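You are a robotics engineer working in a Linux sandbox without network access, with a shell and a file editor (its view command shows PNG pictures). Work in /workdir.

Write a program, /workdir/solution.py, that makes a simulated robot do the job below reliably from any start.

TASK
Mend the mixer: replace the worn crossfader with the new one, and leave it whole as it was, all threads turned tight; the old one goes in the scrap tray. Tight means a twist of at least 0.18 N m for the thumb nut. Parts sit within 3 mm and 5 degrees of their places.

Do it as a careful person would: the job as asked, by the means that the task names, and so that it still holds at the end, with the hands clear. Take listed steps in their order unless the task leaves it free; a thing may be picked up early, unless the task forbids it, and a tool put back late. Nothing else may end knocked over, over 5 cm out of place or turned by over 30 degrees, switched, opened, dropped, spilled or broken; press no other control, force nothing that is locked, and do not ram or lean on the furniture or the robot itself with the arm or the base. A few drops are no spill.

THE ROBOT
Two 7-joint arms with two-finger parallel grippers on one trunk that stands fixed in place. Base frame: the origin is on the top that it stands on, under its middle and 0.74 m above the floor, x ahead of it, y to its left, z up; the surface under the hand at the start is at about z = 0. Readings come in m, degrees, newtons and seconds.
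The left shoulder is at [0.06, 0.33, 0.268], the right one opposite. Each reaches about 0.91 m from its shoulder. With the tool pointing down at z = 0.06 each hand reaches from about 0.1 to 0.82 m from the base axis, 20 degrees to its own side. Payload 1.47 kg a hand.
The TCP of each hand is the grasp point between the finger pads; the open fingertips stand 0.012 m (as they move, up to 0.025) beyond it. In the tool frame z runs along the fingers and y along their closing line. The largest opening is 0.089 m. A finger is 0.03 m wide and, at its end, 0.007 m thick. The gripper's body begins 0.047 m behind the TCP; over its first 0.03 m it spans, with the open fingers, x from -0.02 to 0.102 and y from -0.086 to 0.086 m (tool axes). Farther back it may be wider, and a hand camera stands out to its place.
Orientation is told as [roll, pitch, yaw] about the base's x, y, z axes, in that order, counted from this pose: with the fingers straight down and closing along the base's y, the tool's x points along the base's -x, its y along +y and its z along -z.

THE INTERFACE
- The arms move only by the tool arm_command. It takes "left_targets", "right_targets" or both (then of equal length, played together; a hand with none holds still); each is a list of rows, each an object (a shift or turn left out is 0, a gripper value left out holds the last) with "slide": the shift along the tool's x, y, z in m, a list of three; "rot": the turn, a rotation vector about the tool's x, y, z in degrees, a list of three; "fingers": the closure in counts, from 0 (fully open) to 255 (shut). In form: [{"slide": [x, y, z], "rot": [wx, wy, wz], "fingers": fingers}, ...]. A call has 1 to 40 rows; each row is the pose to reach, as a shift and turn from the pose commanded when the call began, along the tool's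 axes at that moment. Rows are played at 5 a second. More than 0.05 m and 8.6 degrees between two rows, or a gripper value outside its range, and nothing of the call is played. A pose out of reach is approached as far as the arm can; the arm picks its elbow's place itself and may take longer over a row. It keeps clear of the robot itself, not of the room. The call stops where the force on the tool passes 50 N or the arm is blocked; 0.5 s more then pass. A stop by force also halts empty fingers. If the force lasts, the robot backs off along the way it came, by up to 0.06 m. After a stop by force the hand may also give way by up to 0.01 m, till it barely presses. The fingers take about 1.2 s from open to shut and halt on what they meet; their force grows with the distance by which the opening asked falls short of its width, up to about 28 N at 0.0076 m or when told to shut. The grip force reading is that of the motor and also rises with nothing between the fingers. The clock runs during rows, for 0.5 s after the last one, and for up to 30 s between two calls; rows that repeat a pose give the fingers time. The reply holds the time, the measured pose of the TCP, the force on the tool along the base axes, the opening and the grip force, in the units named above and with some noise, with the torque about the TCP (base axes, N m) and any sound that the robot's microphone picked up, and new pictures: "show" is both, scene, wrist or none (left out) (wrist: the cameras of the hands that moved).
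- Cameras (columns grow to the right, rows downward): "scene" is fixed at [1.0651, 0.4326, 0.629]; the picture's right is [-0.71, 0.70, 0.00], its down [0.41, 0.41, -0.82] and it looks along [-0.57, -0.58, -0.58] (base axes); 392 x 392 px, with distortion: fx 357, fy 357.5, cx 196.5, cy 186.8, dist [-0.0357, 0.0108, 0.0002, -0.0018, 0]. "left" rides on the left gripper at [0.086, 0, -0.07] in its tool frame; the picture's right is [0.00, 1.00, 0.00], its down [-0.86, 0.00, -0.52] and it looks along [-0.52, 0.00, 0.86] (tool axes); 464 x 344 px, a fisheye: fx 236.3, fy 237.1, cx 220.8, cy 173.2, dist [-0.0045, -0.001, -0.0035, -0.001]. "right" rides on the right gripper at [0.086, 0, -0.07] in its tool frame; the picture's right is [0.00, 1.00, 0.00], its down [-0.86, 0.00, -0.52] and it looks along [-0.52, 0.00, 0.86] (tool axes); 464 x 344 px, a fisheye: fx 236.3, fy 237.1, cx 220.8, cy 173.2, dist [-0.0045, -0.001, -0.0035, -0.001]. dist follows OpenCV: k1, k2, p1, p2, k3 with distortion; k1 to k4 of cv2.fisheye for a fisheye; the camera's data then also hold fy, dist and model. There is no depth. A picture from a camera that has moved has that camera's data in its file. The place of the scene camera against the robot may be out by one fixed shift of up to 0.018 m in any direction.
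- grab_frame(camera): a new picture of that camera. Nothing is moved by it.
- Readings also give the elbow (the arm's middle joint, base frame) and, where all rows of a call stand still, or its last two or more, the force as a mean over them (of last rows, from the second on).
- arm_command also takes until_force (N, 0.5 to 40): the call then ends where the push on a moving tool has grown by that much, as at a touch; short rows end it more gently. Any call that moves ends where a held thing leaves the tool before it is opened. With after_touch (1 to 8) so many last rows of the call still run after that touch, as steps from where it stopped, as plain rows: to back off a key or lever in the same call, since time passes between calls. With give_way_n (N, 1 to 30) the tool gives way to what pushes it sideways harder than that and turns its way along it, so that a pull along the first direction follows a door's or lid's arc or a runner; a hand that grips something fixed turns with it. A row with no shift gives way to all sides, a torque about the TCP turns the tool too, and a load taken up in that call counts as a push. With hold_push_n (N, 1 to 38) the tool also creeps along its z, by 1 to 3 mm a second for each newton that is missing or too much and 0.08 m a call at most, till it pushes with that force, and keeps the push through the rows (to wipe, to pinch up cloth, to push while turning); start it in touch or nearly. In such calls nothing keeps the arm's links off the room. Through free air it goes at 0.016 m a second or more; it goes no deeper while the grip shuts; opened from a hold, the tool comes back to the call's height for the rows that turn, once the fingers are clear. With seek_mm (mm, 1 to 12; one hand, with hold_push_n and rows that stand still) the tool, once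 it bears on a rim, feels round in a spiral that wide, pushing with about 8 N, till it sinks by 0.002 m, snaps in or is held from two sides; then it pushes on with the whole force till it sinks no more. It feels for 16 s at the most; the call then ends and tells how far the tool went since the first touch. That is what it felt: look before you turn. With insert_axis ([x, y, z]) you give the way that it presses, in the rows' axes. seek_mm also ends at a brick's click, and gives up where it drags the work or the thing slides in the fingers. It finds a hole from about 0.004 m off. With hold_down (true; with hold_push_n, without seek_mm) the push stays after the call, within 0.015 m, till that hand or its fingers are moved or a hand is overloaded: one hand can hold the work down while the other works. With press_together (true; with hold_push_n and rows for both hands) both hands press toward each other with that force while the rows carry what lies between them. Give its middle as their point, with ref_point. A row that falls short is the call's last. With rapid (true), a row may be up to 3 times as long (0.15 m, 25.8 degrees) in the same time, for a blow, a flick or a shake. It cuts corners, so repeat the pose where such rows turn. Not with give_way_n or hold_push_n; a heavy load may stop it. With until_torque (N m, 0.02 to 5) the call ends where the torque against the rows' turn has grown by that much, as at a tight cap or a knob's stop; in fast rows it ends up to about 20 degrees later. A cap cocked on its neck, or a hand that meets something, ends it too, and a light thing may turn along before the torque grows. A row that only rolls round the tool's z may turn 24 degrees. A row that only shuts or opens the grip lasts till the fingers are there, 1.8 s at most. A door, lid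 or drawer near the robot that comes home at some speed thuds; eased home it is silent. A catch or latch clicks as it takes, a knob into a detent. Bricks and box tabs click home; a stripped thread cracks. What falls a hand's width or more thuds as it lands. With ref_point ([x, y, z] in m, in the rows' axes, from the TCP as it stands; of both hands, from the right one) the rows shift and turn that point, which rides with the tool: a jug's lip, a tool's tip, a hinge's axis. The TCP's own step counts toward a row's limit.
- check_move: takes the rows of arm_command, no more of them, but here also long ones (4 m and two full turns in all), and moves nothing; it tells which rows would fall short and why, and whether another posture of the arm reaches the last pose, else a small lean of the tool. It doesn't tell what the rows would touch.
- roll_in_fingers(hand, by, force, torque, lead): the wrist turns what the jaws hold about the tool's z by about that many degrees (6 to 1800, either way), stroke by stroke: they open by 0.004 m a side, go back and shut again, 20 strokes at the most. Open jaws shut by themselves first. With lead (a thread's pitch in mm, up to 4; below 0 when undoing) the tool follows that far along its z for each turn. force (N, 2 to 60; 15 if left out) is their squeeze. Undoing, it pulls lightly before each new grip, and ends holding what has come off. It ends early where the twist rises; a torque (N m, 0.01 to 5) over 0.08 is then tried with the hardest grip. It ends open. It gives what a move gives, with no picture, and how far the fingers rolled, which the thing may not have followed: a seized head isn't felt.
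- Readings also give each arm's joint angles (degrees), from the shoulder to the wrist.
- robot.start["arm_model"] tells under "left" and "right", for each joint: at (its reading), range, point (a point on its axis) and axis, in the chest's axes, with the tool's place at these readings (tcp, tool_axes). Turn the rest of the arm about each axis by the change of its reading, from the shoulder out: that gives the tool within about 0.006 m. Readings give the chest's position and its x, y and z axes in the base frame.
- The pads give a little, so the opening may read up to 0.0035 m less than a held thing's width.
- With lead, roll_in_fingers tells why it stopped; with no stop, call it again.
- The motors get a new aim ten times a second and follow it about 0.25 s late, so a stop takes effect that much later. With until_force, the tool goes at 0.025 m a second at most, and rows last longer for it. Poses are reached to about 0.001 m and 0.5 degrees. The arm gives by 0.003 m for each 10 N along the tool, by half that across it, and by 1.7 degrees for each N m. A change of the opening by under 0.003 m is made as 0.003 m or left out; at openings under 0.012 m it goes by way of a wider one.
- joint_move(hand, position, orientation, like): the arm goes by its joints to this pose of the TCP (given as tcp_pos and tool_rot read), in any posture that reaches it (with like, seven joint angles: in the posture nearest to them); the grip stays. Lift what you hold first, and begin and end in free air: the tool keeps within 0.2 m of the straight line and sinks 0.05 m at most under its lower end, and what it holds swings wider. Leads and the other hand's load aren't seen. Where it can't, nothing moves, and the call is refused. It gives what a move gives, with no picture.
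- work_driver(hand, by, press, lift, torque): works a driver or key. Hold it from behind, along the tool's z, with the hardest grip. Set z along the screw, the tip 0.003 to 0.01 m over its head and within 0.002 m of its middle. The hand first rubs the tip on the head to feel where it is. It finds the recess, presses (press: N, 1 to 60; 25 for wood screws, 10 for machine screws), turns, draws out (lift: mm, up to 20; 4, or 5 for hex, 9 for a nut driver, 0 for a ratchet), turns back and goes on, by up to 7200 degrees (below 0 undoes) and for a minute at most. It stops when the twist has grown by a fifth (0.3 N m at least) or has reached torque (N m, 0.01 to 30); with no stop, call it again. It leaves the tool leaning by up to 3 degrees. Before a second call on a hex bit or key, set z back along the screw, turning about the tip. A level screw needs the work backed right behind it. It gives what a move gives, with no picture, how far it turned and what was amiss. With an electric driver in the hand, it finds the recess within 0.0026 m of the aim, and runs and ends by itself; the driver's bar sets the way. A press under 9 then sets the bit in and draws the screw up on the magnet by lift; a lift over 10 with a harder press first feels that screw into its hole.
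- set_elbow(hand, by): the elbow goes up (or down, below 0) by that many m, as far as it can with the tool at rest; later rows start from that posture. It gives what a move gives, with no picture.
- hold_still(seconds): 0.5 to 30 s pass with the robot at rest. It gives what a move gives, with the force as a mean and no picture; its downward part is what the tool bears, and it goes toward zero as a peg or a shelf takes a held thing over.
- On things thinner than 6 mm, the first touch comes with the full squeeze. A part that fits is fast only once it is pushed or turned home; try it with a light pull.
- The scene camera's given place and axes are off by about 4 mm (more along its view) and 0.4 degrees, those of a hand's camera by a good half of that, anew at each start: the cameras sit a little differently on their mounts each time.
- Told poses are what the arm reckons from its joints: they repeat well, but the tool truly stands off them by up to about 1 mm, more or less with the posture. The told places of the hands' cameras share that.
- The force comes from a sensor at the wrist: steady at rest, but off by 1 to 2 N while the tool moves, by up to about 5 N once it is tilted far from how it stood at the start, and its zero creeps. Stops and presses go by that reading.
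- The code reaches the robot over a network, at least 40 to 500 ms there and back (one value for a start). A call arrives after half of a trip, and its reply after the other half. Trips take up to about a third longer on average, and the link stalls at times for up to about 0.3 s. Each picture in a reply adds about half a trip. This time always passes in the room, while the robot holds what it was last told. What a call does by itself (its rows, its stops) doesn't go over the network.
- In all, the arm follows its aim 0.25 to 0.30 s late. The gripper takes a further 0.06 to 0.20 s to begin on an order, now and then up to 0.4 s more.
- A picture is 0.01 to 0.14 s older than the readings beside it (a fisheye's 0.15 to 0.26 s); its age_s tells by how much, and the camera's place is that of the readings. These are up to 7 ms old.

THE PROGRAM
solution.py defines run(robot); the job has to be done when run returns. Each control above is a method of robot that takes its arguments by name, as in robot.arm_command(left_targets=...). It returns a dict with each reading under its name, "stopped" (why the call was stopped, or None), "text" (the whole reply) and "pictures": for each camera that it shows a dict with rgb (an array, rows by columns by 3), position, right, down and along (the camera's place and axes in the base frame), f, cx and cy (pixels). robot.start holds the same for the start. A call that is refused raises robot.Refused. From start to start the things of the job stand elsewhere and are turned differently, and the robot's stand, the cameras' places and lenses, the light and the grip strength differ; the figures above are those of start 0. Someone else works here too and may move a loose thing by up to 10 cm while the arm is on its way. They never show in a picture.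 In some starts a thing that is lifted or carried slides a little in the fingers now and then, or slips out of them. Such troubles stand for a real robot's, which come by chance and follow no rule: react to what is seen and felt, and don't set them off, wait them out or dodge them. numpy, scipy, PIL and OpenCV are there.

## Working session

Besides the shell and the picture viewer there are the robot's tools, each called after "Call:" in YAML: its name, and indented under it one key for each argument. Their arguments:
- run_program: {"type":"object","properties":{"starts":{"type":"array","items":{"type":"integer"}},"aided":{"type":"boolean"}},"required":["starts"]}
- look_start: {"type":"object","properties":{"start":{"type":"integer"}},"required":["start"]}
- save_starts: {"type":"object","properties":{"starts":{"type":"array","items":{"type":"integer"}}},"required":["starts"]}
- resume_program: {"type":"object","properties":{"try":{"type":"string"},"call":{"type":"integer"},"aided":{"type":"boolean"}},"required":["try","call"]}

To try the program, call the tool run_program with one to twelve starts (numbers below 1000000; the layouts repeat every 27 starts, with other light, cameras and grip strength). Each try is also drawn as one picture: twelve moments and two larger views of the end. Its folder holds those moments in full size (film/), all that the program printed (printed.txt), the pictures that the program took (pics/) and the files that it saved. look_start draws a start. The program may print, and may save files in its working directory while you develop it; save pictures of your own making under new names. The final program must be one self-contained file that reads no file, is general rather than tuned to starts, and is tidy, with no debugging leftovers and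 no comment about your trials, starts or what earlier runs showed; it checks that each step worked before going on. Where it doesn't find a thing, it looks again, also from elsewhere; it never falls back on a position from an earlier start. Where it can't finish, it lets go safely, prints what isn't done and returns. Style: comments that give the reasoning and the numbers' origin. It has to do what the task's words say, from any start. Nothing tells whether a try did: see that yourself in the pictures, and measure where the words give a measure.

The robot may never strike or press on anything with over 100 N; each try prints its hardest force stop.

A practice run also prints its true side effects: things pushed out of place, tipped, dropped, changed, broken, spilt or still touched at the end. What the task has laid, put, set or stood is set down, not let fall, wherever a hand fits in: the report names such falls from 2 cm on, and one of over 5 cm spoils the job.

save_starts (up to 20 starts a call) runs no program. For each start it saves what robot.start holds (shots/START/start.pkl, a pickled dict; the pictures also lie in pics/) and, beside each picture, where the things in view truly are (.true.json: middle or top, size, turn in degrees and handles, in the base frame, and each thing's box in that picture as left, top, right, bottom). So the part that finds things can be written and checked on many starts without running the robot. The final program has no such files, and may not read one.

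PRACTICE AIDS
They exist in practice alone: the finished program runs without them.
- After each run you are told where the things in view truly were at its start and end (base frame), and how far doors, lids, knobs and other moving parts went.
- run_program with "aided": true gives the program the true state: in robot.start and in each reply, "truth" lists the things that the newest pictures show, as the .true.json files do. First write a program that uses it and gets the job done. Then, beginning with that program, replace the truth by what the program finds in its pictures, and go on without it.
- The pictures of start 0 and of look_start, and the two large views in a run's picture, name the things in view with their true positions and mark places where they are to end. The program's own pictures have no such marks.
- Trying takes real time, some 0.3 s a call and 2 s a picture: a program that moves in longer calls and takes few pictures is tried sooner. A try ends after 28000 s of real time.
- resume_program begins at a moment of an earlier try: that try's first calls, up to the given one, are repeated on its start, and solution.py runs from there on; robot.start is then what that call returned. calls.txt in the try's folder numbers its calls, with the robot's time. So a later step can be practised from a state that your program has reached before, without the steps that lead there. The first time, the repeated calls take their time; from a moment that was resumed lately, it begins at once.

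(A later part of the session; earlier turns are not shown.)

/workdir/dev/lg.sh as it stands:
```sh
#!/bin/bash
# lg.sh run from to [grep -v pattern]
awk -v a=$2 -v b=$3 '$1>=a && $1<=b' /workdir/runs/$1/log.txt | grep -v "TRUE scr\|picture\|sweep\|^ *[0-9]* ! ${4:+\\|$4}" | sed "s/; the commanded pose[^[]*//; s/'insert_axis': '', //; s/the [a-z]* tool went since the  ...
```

```bash
cd /workdir && cat dev/src/f_scene.py
```

```text
# ------------------------------------------------------- knowing the scene, moving in it

HIGH = 380  # a hand at this height passes over the leaflet, the tallest thing on the table
# Where a hand looks over the table from: x, y to its own side, and the tool's tilt.
OUTLOOKS = (570, 360, 22), (450, 220, 0), (570, 160, 22)


class Scene:
    """Where everything is, how to look at it, and how to get a hand there."""

    def __init__(self, robot):
        self.robot = robot
        self.arms = {side: Arm(robot, side) for side in SHOULDER}
        self.tints = {name: table_tint(p['rgb']) for name, p in robot.start['pictures'].items()}
        self.caps = [Cap('crossfader cap', 'red', at(*SOCKET, 86.5, 90))]
        self.caps += [Cap('channel fader cap', 'black', at(x, y, 86.5)) for x, y in CHANNELS]
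        self.nuts = [Nut('thumb nut', 'brass', at(x, y, DECK + 7.5)) for x, y in STUDS]
        self.plate = Plate('fader plate', 'shade', PLATE_SEAT)
        self.worn = Fader('worn crossfader', 'brown', at(*SOCKET, BOARD + 11))
        self.new = Fader('new crossfader', 'blue', self.worn.seat)
        self.new.fitted = False
        self.parts = [*self.caps, *self.nuts, self.plate, self.worn, self.new]
        self.mixer = self.tray = self.block = self.leaflet = None
        self.overviews = [self.view(name, picture) for name, picture in robot.start['pictures'].items()]
        self.walls, self.room = {}, STAND + TABLE
        self.failures = 0  # of the step in hand
        self.find_walls(self.overviews)

    def other(self, arm):
        return self.arms['right' if arm.side == 'left' else 'left']

    def set_mixer(self, T):
        self.mixer = T
        for part in self.parts:
            if part.fitted:
                part.T = T @ part.seat

    def things(self, *without):
        """What stands about, less the given parts and those in a hand."""
        without += tuple(arm.held for arm in self.arms.values())
        fixed = ((MIXER, self.mixer), (TRAY, self.tray), (BLOCK, self.block), (LEAFLET, self.leaflet))
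        loose = [(part.shape, part.T) for part in self.parts if part not in without]
        return union(shape.moved(T) for shape, T in (*fixed, *loose) if T is not None)

    def obstacles(self, *without):
        return self.things(*without) + self.room

    # ---- moving

    def workable(self, arm, grip, T, obstacles, lift=30):
        """Can the hand come along its fingers to a part at T, close on it, and lift it?"""
        T = T @ grip.tool
        return (arm.reaches(T) and all(arm.reaches(U, slack=7) for U in (raised(T, lift), backed(T, 34)))
                and all(arm.posture(backed(T, back)).shape(width).gap(obstacles) > 0.5
                        for back, width in ((0, grip.opening), (0, grip.width), (34, grip.opening))))

    def route(self, arm, goal):
        """Rows that take a hand to the goal and keep clear of everything, or None."""
        obstacles, start = self.obstacles() + self.other(arm).shape(), arm.aim
        load = arm.held.shape.moved(inv(arm.grip.tool)) if arm.held else Shape()

        def room(T):
            posture = Posture(arm.side, T)
            if not FOLDED - 10 < posture.stretch < REACH + 10 or posture.room < -15:
                return -99
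            return (posture.shape(arm.width) + load.moved(T)).gap(obstacles)

        def leg(A, B, step):
            twist = arm.posture(A).spin - arm.posture(B).spin
            return line(A, B, step, twist) if np.abs(A - B).max() > 0.01 else []

        def way(stops):  # the arm lags, so each corner is held for a row
            legs = [leg(A, B, 28 if arm.held else 42) for A, B in zip(stops, stops[1:])]
            return [T for poses in legs for T in poses + poses[-1:]][:-1]

        def clear(*stops):
            poses = [T for A, B in zip(stops, stops[1:]) for T in leg(A, B, 7)]
            while poses:
                gap = room(poses[-1])  # near its ends a way cannot have more room than they have
                if gap < min([12] + [there - 3 for end, there in ends if apart(poses[-1], end) < 45]):
                    return False
                del poses[-int(np.clip(gap / 7, 1, 5)):]
            return True

        def over(T, level):  # drawn in towards the shoulder where it would be out of reach
            T = raised(T, level - T[2, 3])
            inward = unit((SHOULDER[arm.side] - T[:3, 3]) * (1, 1, 0))
            return pose(inward * 1.3 * max(Posture(arm.side, T).stretch - REACH - 5, 0)) @ T

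        ends = [(T, room(T)) for T in (start, goal)]
        if ends[1][1] < 0:
            return None
        lowest = max(start[2, 3], goal[2, 3])
        for level in lowest + np.array([0, 20, 45, 80, 130, 190, 260]):  # best is up, across and down
            stops = start, over(start, level), over(goal, level), goal
            if clear(*stops):
                return way(stops)
        # Else branches grow from both ends, backwards and upwards, until two can be joined.
        # At first they keep low, so that what slips has not far to fall.
        chance, trees = np.random.default_rng(0), ([[start]], [[goal]])
        for k in range(1000):
            tree = trees[k % 2]
            branch = tree[int(len(tree) * chance.random() ** 2)]
            T = (pose(chance.normal((0, 0, 30), 50)) @ backed(branch[-1], chance.uniform(0, 120))
                 @ turn(chance.normal(0, 8, 3)))
            T[2, 3] = min(T[2, 3], lowest + 100 + k / 2)
            if Posture(arm.side, T).possible(slack=7) and clear(branch[-1], T):
                tree.append(branch + [T])
                for other in trees[1 - k % 2][:1] + trees[1 - k % 2][-4:]:
                    head, tail = (other, tree[-1]) if k % 2 else (tree[-1], other)
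                    if clear(head[-1], tail[-1]):
                        return way(head + tail[::-1])
        return None

    def travel(self, arm, goal, opening=None):
        """Takes a hand to a pose, with the fingers at the narrower of their two openings."""
        if opening is not None and opening < arm.width - 3:
            arm.play([opening])
        path = self.route(arm, goal)
        if path is None and not self.other(arm).held and self.retire(self.other(arm)):
            path = self.route(arm, goal)
        if path is None:
            if not (self.other(arm).held or arm.held):
                arm.unreachable.append(goal)
            raise Trouble(f'no free way for the {arm.side} hand')
        stopped = arm.follow(path, self.walls[arm.side])
        if stopped or norm(rotvec(inv(goal) @ arm.T)) > 6:
            if norm(arm.force) < 4:  # it keeps clear of the robot's own body by rules of its own
                arm.unreachable.append(goal)
            raise Trouble(f'the {arm.side} hand did not get where it was sent')
        if apart(arm.T, goal) > 3:
            arm.move(goal)
        if opening is not None and opening > arm.width + 3:
            arm.play([opening])

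    def retire(self, arm, first=True):
        """Takes a hand high up to its own side; tells whether it had to move."""
        y = min(self.walls[arm.side] - 150, 500) * arm.sign
        rest = pose((480, y, HIGH)) @ tool_axes(180)
        if arm.pressing:
            arm.pressing = False
            arm.move(raised(arm.T, 25), 8)
        if apart(arm.T, rest) < 10:
            return False
        path = self.route(arm, rest)
        if path is None and first and self.retire(self.other(arm), False):
            path = self.route(arm, rest)
        if path is None or arm.follow(path, self.walls[arm.side]):
            raise Trouble(f'the {arm.side} hand cannot draw back')
        arm.unwind(70)
        return True

    def use(self, arm):
        """Gives one hand the table to itself."""
        if not (self.other(arm).pressing or self.other(arm).held):
            self.retire(self.other(arm))
        if arm.pressing:
            self.retire(arm)
        return arm

    # ---- looking

    def view(self, camera, picture=None):
        picture = picture or self.robot.grab_frame(camera=camera)['pictures'][camera]
        mount = self.arms[camera].mount if camera in self.arms else np.eye(4)
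        body = STAND + union(arm.shape() for arm in self.arms.values())
        return View(picture, mount, self.tints[camera], body)

    def look(self, arm, point, distance, like=None, slant=0):
        """Takes a picture of a point, the tool turned as much like `like` as it can.

        Shiny faces glare when seen from straight above; slant keeps the camera off that line.
        """
        like = arm.aim if like is None else like
        width = arm.width if arm.held or arm.width > 30 else 36  # shut fingers hide the middle
        obstacles, options = self.obstacles(), []
        for axes in [pose(axes=like[:3, :3])] + [
                tool_axes(yaw, tilt) for yaw in range(0, 360, 15) for tilt in (0, 15, 30, 45)]:
            sights = [(abs(down - 24) + abs(side) / 2, turn((side, -down, 0))[:3, 2])
                      for down in (8, 16, 24, 32) for side in (0, 22, -22)]
            sights = [sight for sight in sights if slant <= angle(apply(axes, sight[1]), -Z) < 40]
            sights.sort(key=lambda sight: sight[0])
            for (cost, sight), more in product(sights[:3], (0, 40, 90)):
                T = pose(point - apply(axes, CAMERA + (distance + more) * sight)) @ axes
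                options.append((cost + norm(rotvec(inv(like) @ T)) + more, T))
        options = [(cost + arm.posture(T).effort() / 3, T) for cost, T in options if arm.reaches(T)]
        for _, T in sorted(options, key=lambda option: option[0]):
            if arm.posture(T).shape(width).gap(obstacles) > 20:
                self.travel(arm, T, None if arm.held else width)
                return self.view(arm.side)
        raise Trouble(f'the {arm.side} hand cannot get a view')

    def nearest(self, point):
        return min(self.arms.values(), key=lambda arm: norm(point[:2] - SHOULDER[arm.side][:2]))

    def overview(self, outlook):
        """Pictures of the whole table: from each hand, high over its side, and the fixed camera."""
        x, y, tilt = OUTLOOKS[outlook % len(OUTLOOKS)]
        views = []
        for arm in self.arms.values():
            if not arm.held:
                T = pose((x, arm.sign * y, HIGH)) @ tool_axes(180 - arm.sign * 10, tilt)
                self.travel(arm, T, OPEN)
                views.append(self.view(arm.side))
        return views + [self.view('scene')]

    def survey(self):
        """Finds all that stands on the table, to a centimetre or so."""
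        for arm in self.arms.values():
            x, y, z = arm.aim[:3, 3]
            arm.move(pose((np.clip(480 - x, 0, 60), 0, max(HIGH - z, 0))) @ arm.aim, 40)
            arm.move(pose((max(x, 480), np.clip(y, -420, 420), max(z, HIGH)), arm.aim[:3, :3]), 40)
            # The last joint starts near its stop; from its middle every way round is open.
            arm.play([arm.aim @ turn(Z, by) for by in sweep_yaws(0, arm.sign * arm.joints[6], ROW_ROLL)])
            arm.unwind(15)
        for outlook, least in enumerate((1.9, 1.9, 1.3)):  # a clear sight scores 0.5 to 1 a view
            self.overviews += self.overview(outlook)
            if self.find_things(self.overviews, least):
                first = self.nearest(apply(self.mixer, (*SOCKET, 0)))
                self.calibrate(first)
                return self.calibrate(self.other(first))
        raise GiveUp('the mixer, the tray and the new crossfader were not all to be seen')

    def find_walls(self, views):
        """70 mm beyond each end of the table is a wall, evenly shaded, or another table."""
        for side, arm in self.arms.items():
            ys = np.arange(460, 1000, 10)
            votes = plan_view(views, ['table'], np.arange(150, 650, 20), arm.sign * ys, 0, Shape())
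            end = ys[np.cumsum(votes['table'].sum(0)).argmax()]
            beyond = np.array([(x, arm.sign * (end + 70), z)
                               for x in range(0, 900, 30) for z in range(0, 300, 20)])
            shades = np.concatenate([view.read('shade', beyond)[view.sees(beyond)] for view in views])
            varied = len(shades) > 20 and np.ptp(np.percentile(shades, (10, 90))) > 0.6
            self.walls[side] = end + (300 if varied else 50)
            self.room += box((-1000, 2000), arm.sign * np.array([end + 50, 2000]),
                             (0, 250 if varied else 2000), spacing=3000)

    def find_things(self, views, least):
        """Tells whether all that the job needs was found with at least that score."""
        def best(pattern, step, yaws, least=least):
            score, T = sweep(views, pattern, (450, 0), 600, step, yaws, things=known, count=1)[0]
            return T if score > least else None

        known = Shape()
        self.leaflet = best(LEAFLET_PATTERN, 10, np.arange(0, 360, 4), 0)
        mixer = best(CLOSED_PATTERN, 8, np.arange(0, 360, 5))
        if mixer is None:
            return False
        self.set_mixer(mixer)
        known = MIXER.moved(mixer) + LEAFLET.moved(self.leaflet)
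        self.tray = best(TRAY_PATTERN, 6, np.arange(0, 180, 6))
        self.block = best(BLOCK_PATTERN, 6, np.arange(0, 180, 10), 0.8)
        new = best(self.new.pattern, 6, np.arange(0, 180, 15))
        if new is not None:
            self.new.T = self.new.lying(*new[:3, 3], yaw_of(new), self.new.rests[0])
        return self.tray is not None and new is not None

    def fit_mixer(self, views, T, **options):
        outline = (lambda view, T: CLOSED_EDGES) if self.plate.fitted else open_edges
        on_it = MIXER + union(part.shape.moved(part.seat) for part in self.parts if part.fitted)
        return fit(views, outline, T, things=on_it.moved, **options)

    def find_mixer(self, views, radius, **options):
        """Searches about the mixer's last place; gives its pose and the camera's correction."""
        pattern = CLOSED_PATTERN if self.plate.fitted else OPEN_PATTERN
        yaws = yaw_of(self.mixer) + np.arange(-radius, radius + 1, 6) / 3
        for _, T in sweep(views, pattern, self.mixer[:3, 3], radius, 4, yaws, count=2):
            T, share, count, mount = self.fit_mixer(views, T, radii=(12, 8, 6, 4, 2.5, 2, 2), **options)
            if share > 0.5 and count > 40:
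                return T, mount
        return None, None

    def calibrate(self, arm):
        """Learns how the camera sits on this hand, from the mixer seen from several sides."""
        middle = apply(self.mixer, (0, -45, DECK))
        facing = 180 + np.degrees(np.arctan2(*(middle - SHOULDER[arm.side])[1::-1]))
        views = [self.look(self.use(arm), middle, 215, tool_axes(facing + yaw))
                 for yaw in (75, 0, -75)]
        T, mount = self.find_mixer(views, 120, mount=True)
        if T is None:
            raise Trouble('the mixer is not to be made out')
        if self.other(arm).calibrated and apart(T, self.mixer) < 6:
            # The nearer hand has had the better look; both are to agree on the mixer's place.
            T, _, _, mount = self.fit_mixer(views, self.mixer, mount=True,
                                            spread=(0.1, 0.1, 0, 0, 0, 0.1))
        arm.mount, arm.calibrated = arm.mount @ mount, True
        self.set_mixer(T)
        self.overviews += views

    def mixer_in_sight(self, arm):
        """Fits the mixer to what the hand sees from where it is; tells whether that worked."""
        T, share, count, _ = self.fit_mixer([self.view(arm.side)], self.mixer,
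                                            spread=(2, 2, 0, 0, 0, 0.7), radii=(6, 4, 2.5, 2))
        if (share > 0.5 and count > 25) or (share > 0.35 and count > 55):  # glare hides some edges
            self.set_mixer(T)
            return True
        return False

    def locate_mixer(self, arm, like=None):
        for distance in (200, 300):
            view = self.look(self.use(arm), apply(self.mixer, (0, -55, DECK)), distance, like)
            T, share, count, _ = self.fit_mixer([view], self.mixer)
            if share < 0.5 or count < 50:
                T, _ = self.find_mixer([view], 130)
            if T is not None:
                return self.set_mixer(T)
        raise Trouble('the mixer is not to be made out')

    def locate_tray(self, arm):
        """Looks where the tray was last, then from higher up, then over the whole table."""
        def found(views, radius):
            score, T = sweep(views, TRAY_PATTERN, self.tray[:3, 3], radius, max(3, radius / 100),
                             np.arange(0, 180, 4), things=known, count=1)[0]
            if score > 0.3:
                self.tray = T
            return score > 0.65

        known = MIXER.moved(self.mixer) + LEAFLET.moved(self.leaflet)
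        like = tool_axes(70 * self.failures) if self.failures > 1 else None
        if not any(found([self.look(arm, self.tray[:3, 3], far, like)], 140) for far in (250, 380)):
            found(self.overview(self.failures), 600)
            raise Trouble('the scrap tray is not to be made out')

    def floor_at(self, point):
        """The height of what a loose part would lie on there."""
        def within(T, length, width):
            return T is not None and np.all(np.abs(apply(inv(T), point)[:2]) < (length / 2, width / 2))

        if within(self.mixer, 200, 270):
            return DECK if self.plate.fitted or apply(inv(self.mixer), point)[1] > 11 else BOARD
        return TRAY_FLOOR if within(self.tray, 150, 110) else 14 if within(self.block, 100, 50) else 0

    def fallen(self, part, T):
        """Where a part would come to lie from T, if it did not bounce."""
        rest = part.rest_of(T)
        return part.lying(*T[:2, 3], self.floor_at(T[:3, 3]), yaw_of(T @ inv(rest)), rest)

    def candidates(self, part, views, centre, radius):
        """Where the views show something like the part that is no other known thing, best first."""
        others = [p for p in self.parts if p is not part and (p.fitted or p.settled)]
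        known = (LEAFLET.moved(self.leaflet) + MIXER.moved(self.mixer)
                 + union(p.shape.moved(p.T) for p in others))
        taken = [p.T for p in others if not p.large]
        if part.colour == 'brass':  # the bare studs are brass too
            taken += [self.mixer @ nut.seat for nut in self.nuts if not self.plate.fitted]
        found = []
        for floor in {0, DECK, DECK if self.plate.fitted else BOARD}:
            for score, T in part.search(views, centre, radius, floor, known):
                level = self.floor_at(T[:3, 3])
                unclaimed = part.large or all(norm((T - U)[:2, 3]) > 12 for U in taken)
                if abs(level - floor) < 15 and unclaimed:
                    found.append((score, raised(T, level - floor)))
        return [T for _, T in sorted(found, key=lambda item: -item[0])]

    def recognise(self, part, views, starts, spread=(6, 6, 0, 0, 0, 25), radii=(9, 6, 4, 2.5, 2.5)):
        """Fits the part from each starting pose; gives the best as (score, pose)."""
        things, results = self.things(part), [(0, None)]
        for start in starts:
            # Two views may disagree by 2 mm, which a small part's outline would not bear.
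            T, share, count, _ = fit(views, part.outline, start, part.edge, spread, lambda T: things,
                                     radii, mount=len(views) > 1 and not part.large, within=1.4)
            marks = [part.marks(view, T) for view in views]
            if count > (30 if part.large else 12):  # where it was left is a little likelier
                results.append((share + max(marks, key=abs) + 0.08 * (start is part.T), T))
        return max(results, key=lambda result: result[0])

    def recognise_level(self, part, views, place):
        """Tries the likeliest spots near a place, with the part on each of its faces."""
        yaws = (0, 180) if part.large else (0, 45, 90, 135)
        results = [self.recognise(part, views, [part.T] * part.settled)]
        for k, T in enumerate(self.candidates(part, views, place, 60)[:5]):
            if k < 2 or max(score for score, _ in results) < part.sure:
                starts = [part.lying(*T[:3, 3], yaw_of(T) + yaw, rest)
                          for rest, yaw in product(part.rests + part.leans, yaws)]
                results.append(self.recognise(part, views, starts))
        return max(results, key=lambda result: result[0])

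    def recognise_leaning(self, part, views, place):
        """For a part that has fallen on or against something; two views tell its height."""
        found = [sweep(views, part.pattern, place, 80, 4, np.arange(0, 180, 8), floor, count=1)[0]
                 for floor in range(0, 101, 10)]
        T = max(found, key=lambda item: item[0])[1]
        leans = np.vstack([(0, 0), circle(0, 0, 20, 4), circle(0, 0, 40, 8)])
        starts = [T @ turn((*lean, 0)) @ part.lying(0, 0, 0, yaw, rest)
                  for lean, rest, yaw in product(leans, part.rests, (0, 180))]
        score, T = self.recognise(part, views, starts, (12,) * 6, (24, 16, 12, 9, 6, 4, 2.5, 2.5))
        if T is None or (MIXER.moved(self.mixer) + TABLE).depth(T[None, :3, 3])[0] < -3:
            return 0, None
        level = self.fallen(part, T)
        return score, level if apart(T, level) < 6 and angle(T[2, :3], level[2, :3]) < 12 else T

    def find(self, part, arm, like=None):
        """Looks closely where the part was last; if it is not there, farther and farther about."""
        def search(place, slant):
            views = [self.look(self.use(arm), place, distance, like, slant)]
            score, T = self.recognise(part, views, [part.T] * part.settled)
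            if score < part.sure:
                score, T = self.recognise_level(part, views, place)
                if score < 0.4 and not part.large:
                    return False
                # One view tells neither how high it lies nor surely which way round.
                place = T[:3, 3] if score > 0.4 else place
                aside = 100 if arm.posture(arm.aim).spin > 0 else -100
                views.append(self.look(arm, place, distance, turn(Z, aside) @ arm.aim, slant))
                score, T = self.recognise_level(part, views, place)
            if score < part.sure and part.large:
                better, leaning = self.recognise_leaning(part, views, place)
                score, T = (better, leaning) if better > score + 0.15 else (score, T)
            if score > part.enough:
                part.T, part.settled = part.likeliest(T), True
            return score > part.enough

        last, distance = part.T[:3, 3], part.distance
        if self.failures > 1:  # from another side and height, with other shadows
            like, distance = tool_axes(70 * self.failures), distance + 25 * ((self.failures - 1) % 3)
        if search(last, 21):
            return
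        for wide in (False, True):
            views = self.overview(self.failures) if wide else [self.look(arm, last, 330, like, 21)]
            for T in self.candidates(part, views, (450, 0) if wide else last, 600 if wide else 200)[:3]:
                arm = self.nearest(T[:3, 3])
                if search(T[:3, 3] + 10 * Z, 21 if wide else 28):
                    return
        raise Trouble(f'the {part.name} is not to be found')

    def check_hold(self, arm):
        """Sees whether the plate has slid in the fingers: along them, across, or by turning."""
        part, view = arm.held, self.view(arm.side)
        view.T = inv(arm.T) @ view.T
        view.screen = gripper_shape(round(arm.width))
        T, share, count, _ = fit([view], part.outline, inv(arm.grip.tool), part.colour,
                                 spread=(3, 0.5, 3, 0.3, 4, 0.5))
        if share > 0.6 and count > 20:
            arm.grip.tool = inv(T)
            part.T = arm.T @ T
```

```bash
cd /workdir && cat dev/src/c_vision.py; ls runs/043_start306/pics | tail -20; dev/lg.sh 043_start306 0 1450 | grep -E "parking|PRINT" | cut -c1-200
```

```text
# -------------------------------------------------------------------------- pictures

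def table_tint(rgb):
    """The table's colour as log ratios red / green and blue / green: the white balance."""
    f = cv2.GaussianBlur(rgb.astype(np.float32), (0, 0), 1.5) + 4
    tints = np.log(f[..., ::2] / f[..., 1:2])[f[..., 1] > 50]
    tint = np.array([-0.2, -0.17])  # the usual grey green
    for radius in (0.2, 0.12, 0.08):
        near = tints[norm(tints - tint, axis=1) < radius]
        if len(near) > 500:
            tint = np.median(near, axis=0)
    return tint


def closed(image, size):
    """The image with its dark spots filled, up to that size."""
    return cv2.morphologyEx(image, cv2.MORPH_CLOSE, np.ones((size, size)))


class View:
    """One picture, where it was taken from, and what of the robot stood in its way."""

    def __init__(self, picture, mount, tint, screen):
        u, _, v = np.linalg.svd(np.transpose([picture[k] for k in ('right', 'down', 'along')]))
        self.T = pose(np.multiply(picture['position'], 1000), u @ v) @ mount
        self.rgb, self.tint, self.screen = picture['rgb'], tint, screen
        self.focal = np.array([picture['f'], picture['fy']])
        self.centre = np.array([picture['cx'], picture['cy']])
        self.dist, self.fisheye = picture['dist'], picture['model'] == 'fisheye'
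        self.glaring = (self.rgb[..., 1] > 245).mean() > 0.3  # too bright to tell colours

    def project(self, points):
        x, y, z = apply(inv(self.T), points).T
        k = self.dist
        if self.fisheye:
            r = np.hypot(x, y) + 1e-9
            t = np.arctan2(r, z)
            scale = t * np.polyval([k[3], k[2], k[1], k[0], 1], t * t) / r
        else:
            z = np.maximum(z, 1)
            scale = np.polyval([k[4], k[1], k[0], 1], np.minimum((x * x + y * y) / z ** 2, 2)) / z
        return np.c_[x, y] * scale[:, None] * self.focal + self.centre

    def sees(self, points, things=Shape()):
        uv, eye = self.project(points), self.T[:3, 3]
        seen = ((uv > 3) & (uv < np.subtract(self.rgb.shape[1::-1], 4))).all(1)
        if self.fisheye:  # the lens leaves the picture's corners black
            seen &= norm((uv - self.centre) / self.focal, axis=1) < 1.03
        inside = points[seen]
        seen[seen] = ~(self.screen.hides(eye, inside, grow=2) | things.hides(eye, inside))
        return seen

    def sample(self, channel, uv):
        uv = uv.astype(np.float32)
        return cv2.remap(self.channels[channel], uv[..., 0], uv[..., 1], cv2.INTER_LINEAR,
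                         borderMode=cv2.BORDER_REPLICATE)

    def read(self, channel, points):
        return self.sample(channel, self.project(points)[None])[0]

    @cached_property
    def channels(self):
        """How much each pixel looks like each material, from 0 to 1, and its brightness.

        Colours are log ratios against the table's, so that light and shade drop out.
        In (warm, cool): grey is (0.23, 0.16), paper (0.27, 0.05), wood (0.5, -0.2),
        brass (0.5, -0.8), red (1.3, 0.1) and blue (-0.5, 0.8). White lettering is closed over.
        A shadow is black as well; 'dark' has no upper end, so a black thing's edge still shows in it.
        """
        f = cv2.GaussianBlur(self.rgb.astype(np.float32), (0, 0), 0.7) + 4
        warm, cool = np.moveaxis(np.log(f[..., ::2] / f[..., 1:2]) - self.tint, 2, 0)
        warm, cool, grey = warm.astype(np.float32), cool.astype(np.float32), f.mean(2)
        table = ramp(np.hypot(warm, cool), 0.2, 0.11)
        lit = grey[(table > 0.5) & (grey > 40)]
        level = float(np.median(lit)) if len(lit) > 500 else 110.0
        shade = np.log(grey / level + 0.1) - 0.1
        table *= ramp(shade, -1.5, -1.1)
        plain = ramp(np.hypot(warm - 0.23, cool - 0.13), 0.22, 0.12)
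        coloured = ramp(shade, -1.9, -1.5)  # in the black, colour is only noise
        glare = 0.5 * ramp(shade, 0.25, 0.45) * (1 - table)  # shiny faces turn white: no vote either way
        black = np.maximum(ramp(closed(shade, 55) - shade, 0.35, 0.95), plain * closed(table, 55))
        return {
            'shade': shade,
            'table': table,
            'plain': plain,
            'light': ramp(shade, -0.6, 0.6),
            'paper': ramp(np.hypot(warm - 0.27, cool - 0.04), 0.2, 0.1) * ramp(shade, -0.7, -0.3),
            'red': closed(ramp(warm + cool, 0.45, 0.95) * ramp(warm, 0.4, 0.7) * coloured, 9),
            'brass': np.maximum(ramp(-cool, 0.05, 0.5) * ramp(warm, 0.05, 0.25) * coloured, glare),
            'brown': closed(ramp(warm - cool, 0.25, 0.55) * ramp(warm, 1.05, 0.85) * coloured, 9),
            'blue': np.maximum(closed(ramp(cool - warm, 0.15, 0.6) * coloured, 11), glare),
            'black': black,
            'dark': 0.3 * black - shade + cv2.GaussianBlur(1.6 * warm + 1.2 * cool, (0, 0), 0.8),
        }


def plan_view(views, channels, xs, ys, z, things):
    """Maps of the plane at height z: +1 for each view that shows the material, -1 if not."""
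    points = np.stack(np.broadcast_arrays(xs[:, None], ys[None], z), -1).reshape(-1, 3)
    maps = {channel: np.zeros((len(xs), len(ys)), np.float32) for channel in channels}
    for view in [view for view in views if not view.glaring] or views:
        seen = view.sees(points, things).reshape(len(xs), len(ys))
        uv = view.project(points).reshape(len(xs), len(ys), 2)
        for channel in channels:
            maps[channel] += seen * (2 * view.sample(channel, uv) - 1)
    return maps


def peaks(scores, spacing, count):
    """The highest cells of a map, that far apart, as (score, i, j)."""
    for _ in range(count):
        i, j = np.unravel_index(scores.argmax(), scores.shape)
        yield scores[i, j], i, j
        scores[max(i - spacing, 0):i + spacing + 1, max(j - spacing, 0):j + spacing + 1] = -9


def sweep(views, pattern, centre, radius, step, yaws, floor=0, things=Shape(), count=4):
    """The places on a level where a pattern fits the views best, as (score, pose).

    A pattern is a list of (material, height, points, weight): a weight above 0 wants
    that material at those points, one below 0 wants anything else.
    """
    n = int(radius / step)
    rim = int(max(norm(points, axis=1).max() for _, _, points, _ in pattern) / step) + 1
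    xs, ys = (c + step * np.arange(-n - rim, n + rim + 1) for c in centre[:2])
    maps = {z: plan_view(views, {c for c, h, _, _ in pattern if h == z}, xs, ys, floor + z, things)
            for z in {z for _, z, _, _ in pattern}}
    wanted, unwanted = np.zeros((2, len(yaws), 2 * n + 1, 2 * n + 1), np.float32)
    for (k, yaw), (channel, z, points, weight) in product(enumerate(yaws), pattern):
        votes, score = maps[z][channel] * (weight / len(points)), (wanted if weight > 0 else unwanted)[k]
        for i, j in np.rint(points @ turn(Z, -yaw)[:2, :2] / step).astype(int) + rim:
            score += votes[i:i + 2 * n + 1, j:j + 2 * n + 1]
    scores = np.minimum(wanted + unwanted, 4 * wanted)  # else any hidden spot would score
    best = scores.max(0) / sum(abs(weight) for *_, weight in pattern)
    return [(score, at(xs[rim + i], ys[rim + j], floor, yaws[scores[:, i, j].argmax()]))
            for score, i, j in peaks(best, rim // 2, count)]


def islands(views, channel, centre, radius, floor, things, count):
    """The places on a level that have an edge all round them, 6 to 15 mm off, as (score, pose).

    That finds a small part however it lies. The soft rim of a shadow gives no such edge.
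    """
    def shifted(image, by):
        return np.roll(image, -np.rint(by).astype(int), (0, 1))

    step = 1 if radius < 100 else 2
    xs, ys = (c + np.arange(-radius - 16, radius + 17, step) for c in centre[:2])
    rim, scores = 16 // step, []
    for view in views:
        image = plan_view([view], [channel], xs, ys, floor + 9, things)[channel]
        image[image == 0], score = np.nan, 0  # out of sight
        for way in circle(0, 0, 1, 16):
            edge = np.nan_to_num(ramp(shifted(image, -way) - shifted(image, way), 0, 1), nan=0.25)
            score += np.max([shifted(edge, way * r / step) for r in range(6, 16, step)], axis=0) / 16
        scores.append(cv2.GaussianBlur(score, (0, 0), 1.5 / step)[rim:-rim, rim:-rim])
    return [(score, at(xs[rim + i], ys[rim + j], floor))
            for score, i, j in peaks(np.max(scores, axis=0), 10 // step, count)]


def patch(xs, ys, step):
    """Points that fill a rectangle."""
    return np.array(list(product(*(np.linspace(a, b, int((b - a) / step) + 1) for a, b in (xs, ys)))))


def corners(x, y, length, width):
    return [(x + i * length / 2, y + j * width / 2) for i, j in ((-1, -1), (1, -1), (1, 1), (-1, 1))]


def circle(x, y, radius, sides=12, start=0):
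    a = np.radians(start + np.arange(sides) * 360 / sides)
    return np.c_[x + radius * np.cos(a), y + radius * np.sin(a)]


def edges(polygon, z=None, step=5, skip=()):
    """Points along a polygon's sides, each with its side's direction (n x 6).

    Counterclockwise from the camera, it is brighter within than without.
    """
    polygon = np.array(polygon, float) if z is None else np.c_[polygon, np.full(len(polygon), z)]
    found = []
    for i, (a, b) in enumerate(zip(polygon, np.roll(polygon, -1, axis=0))):
        n = max(int(norm(b - a) / step), 1)
        if i not in skip:
            found += [np.r_[a + (b - a) * (k + 0.5) / n, unit(b - a)] for k in range(n)]
    return np.array(found)


def border(length, width, step):
    return edges(corners(0, 0, length, width), 0, step)[:, :2]


def find_steps(view, channel, points, ways, radius):
    """Looks across each projected edge point for the channel's step, within radius pixels."""
    uv = view.project(points)
    along = view.project(points + 0.1 * ways) - uv
    along /= norm(along, axis=1, keepdims=True) + 1e-9
    out = along[:, ::-1] * (-1, 1)
    offsets = np.arange(-radius - 1.5, radius + 1.6, 0.5)
    line = uv[:, None] + offsets[:, None] * out[:, None]
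    profile, shade = (sum(view.sample(name, line + k * along[:, None]) for k in (-1, 0, 1)) / 3
                      for name in (channel, 'shade'))
    if channel == 'shade':  # a blurred edge lies halfway in brightness, not in its log
        profile = np.exp(shade - shade.max(1, keepdims=True))
    elif channel == 'brass':  # a nut's side is too dark to have a colour, so its lit top is used
        lit = profile * np.exp(shade)
        profile = lit / (lit.max(1, keepdims=True) + 1e-6) * profile.max(1, keepdims=True)
    steps, offsets = profile[:, :-4] - profile[:, 4:], offsets[2:-2]
    k = np.argmax(steps[:, 1:-1] * np.exp(-0.5 * (offsets[1:-1] / radius) ** 2), axis=1) + 1
    a, b, c = (steps[np.arange(len(k)), k + i] for i in (-1, 0, 1))
    offset = offsets[k] + 0.25 * np.clip((a - c) / np.minimum(a - 2 * b + c, -1e-6), -1, 1)
    return uv + out * offset[:, None], out, (b >= a) & (b >= c) & (b > 0.13)


LEVEL = (6, 6, 0, 0, 0, 4)  # how far a thing that stands level may be off: mm and degrees
MOUNT = (2.5, 2.5, 3, 0.25, 0.25, 0.25)  # the same for a hand's camera, from the task's text


def fit(views, outline, T, channel='shade', spread=LEVEL, things=lambda T: Shape(),
        radii=(8, 6, 4, 2.5, 2, 2), mount=False, within=1):
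    """Moves a model until its edges lie on those in the views.

    outline(view, T) gives the model's edges in its own frame. With mount, the views'
    common camera is corrected too. Returns the pose, the share of the visible edge
    points that match, their number, and the camera's correction.
    """
    def moved(v):
        return pose(v[:3]) @ turn(v[3:])

    def errors(v):
        for view, told in zip(views, cameras):
            view.T = told @ moved(v[6:])
        model = pose(v[:3]) @ T @ pose(axes=(inv(T) @ turn(v[3:6]) @ T)[:3, :3])
        return model, np.concatenate([((view.project(apply(model, own)) - uv) * out).sum(1)
                                      for view, own, uv, out in matches] + [np.zeros(0)])

    cameras, matches, visible = [view.T for view in views], [], 0
    scale = np.r_[spread, np.multiply(MOUNT, mount)]
    free, v = np.flatnonzero(scale), np.zeros(12)
    model, error = errors(v)
    for radius in radii:
        matches, visible, around = [], 0, things(model)
        for view in views:
            own = outline(view, model)
            own = own[view.sees(apply(model, own[:, :3]), around)]
            if len(own):
                uv, out, good = find_steps(view, channel, apply(model, own[:, :3]),
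                                           own[:, 3:] @ model[:3, :3].T, radius)
                matches.append((view, own[good, :3], uv[good], out[good]))
                visible += len(own)
        for _ in range(3):  # Gauss-Newton; wrong matches weigh little, and spread is a prior
            error = errors(v)[1]
            slope = np.transpose([errors(v + 0.01 * scale * np.eye(12)[i])[1] - error
                                  for i in free]) / 0.01
            weighted = slope.T / (1 + (3 * error / radius) ** 2)
            v[free] -= scale[free] * np.linalg.solve(weighted @ slope + np.eye(len(free)),
                                                     weighted @ error + v[free] / scale[free])
        model, error = errors(v)
    for view, told in zip(views, cameras):
        view.T = told
    matched = int((np.abs(error) < within).sum())
    return model, matched / max(visible, 1), matched, moved(v[6:])
685_left.json
685_left.png
700_left.json
700_left.png
717_left.json
717_left.png
720_left.json
720_left.png
726_left.json
726_left.png
730_left.json
730_left.png
734_left.json
734_left.png
740_left.json
740_left.png
751_left.json
751_left.png
760_left.json
760_left.png
 61 parking left fader plate grip(w10 (0.0 24.0 34.5) z(0.00 0.00 -1.00)) (690.0 340.0 1.5) yaw -3.1 cpu 0.9
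 129 parking left crossfader cap grip(w14 (1.5 0.0 21.8) z(-0.14 0.00 -0.99)) (670.0 470.0 8.5) yaw 177.0 cpu 0.1
 190 parking left channel fader cap grip(w22 (-0.0 -0.1 20.5) z(0.00 0.00 -1.00)) (660.0 530.0 8.5) yaw 86.9 cpu 0.1
 249 parking left channel fader cap grip(w22 (-0.0 -0.2 19.6) z(0.00 0.00 -1.00)) (610.0 470.0 8.5) yaw 87.0 cpu 0.1
 469 parking left thumb nut grip(w25 (3.5 0.0 23.8) z(-0.28 0.00 -0.96)) (500.0 -40.0 7.5) yaw -143.5 cpu 0.0
 476 PRINT Trying again: the thumb nut slipped from the fingers
 508 parking right thumb nut grip(w25 (-1.2 0.7 19.9) z(0.00 0.00 -1.00)) (500.0 -40.0 7.5) yaw -128.1 cpu 0.0
 613 parking left thumb nut grip(w25 (0.0 0.0 20.7) z(0.00 0.00 -1.00)) (730.0 460.0 7.5) yaw -53.2 cpu 0.1
 645 parking left fader plate grip(w10 (0.0 24.1 33.8) z(0.00 0.00 -1.00)) (690.0 340.0 1.5) yaw -3.1 cpu 0.0
1263 PRINT Trying again: the channel fader cap slipped from the fingers
1293 parking left channel fader cap grip(w14 (19.2 0.0 3.6) z(-0.99 -0.00 -0.14)) (730.0 460.0 11.0) yaw 132.3 up (1.00 0.00 -0.00) cpu 0.2
1298 PRINT Trying again: the channel fader cap slipped from the fingers
1322 parking left channel fader cap grip(w17 (-0.6 -20.6 -0.0) z(0.00 1.00 0.00)) (730.0 460.0 7.0) yaw 161.0 up (0.00 -1.00 -0.00) cpu 0.2
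1344 parking left channel fader cap grip(w22 (0.0 -25.4 13.5) z(-0.00 0.85 -0.53)) (730.0 460.0 13.1) yaw -140.7 up (0.00 -0.10 0.99) cpu 0.0
1372 PRINT Trying again: no hand can get at the channel fader cap
1392 PRINT Trying again: no hand can get at the channel fader cap
1411 PRINT Trying again: no hand can get at the channel fader cap
1428 PRINT Trying again: no hand can get at the channel fader cap
1443 PRINT Stopped: no hand can get at the channel fader cap. Not done: put a channel fader cap back; put a channel fader cap back; put a crossfader cap back
```

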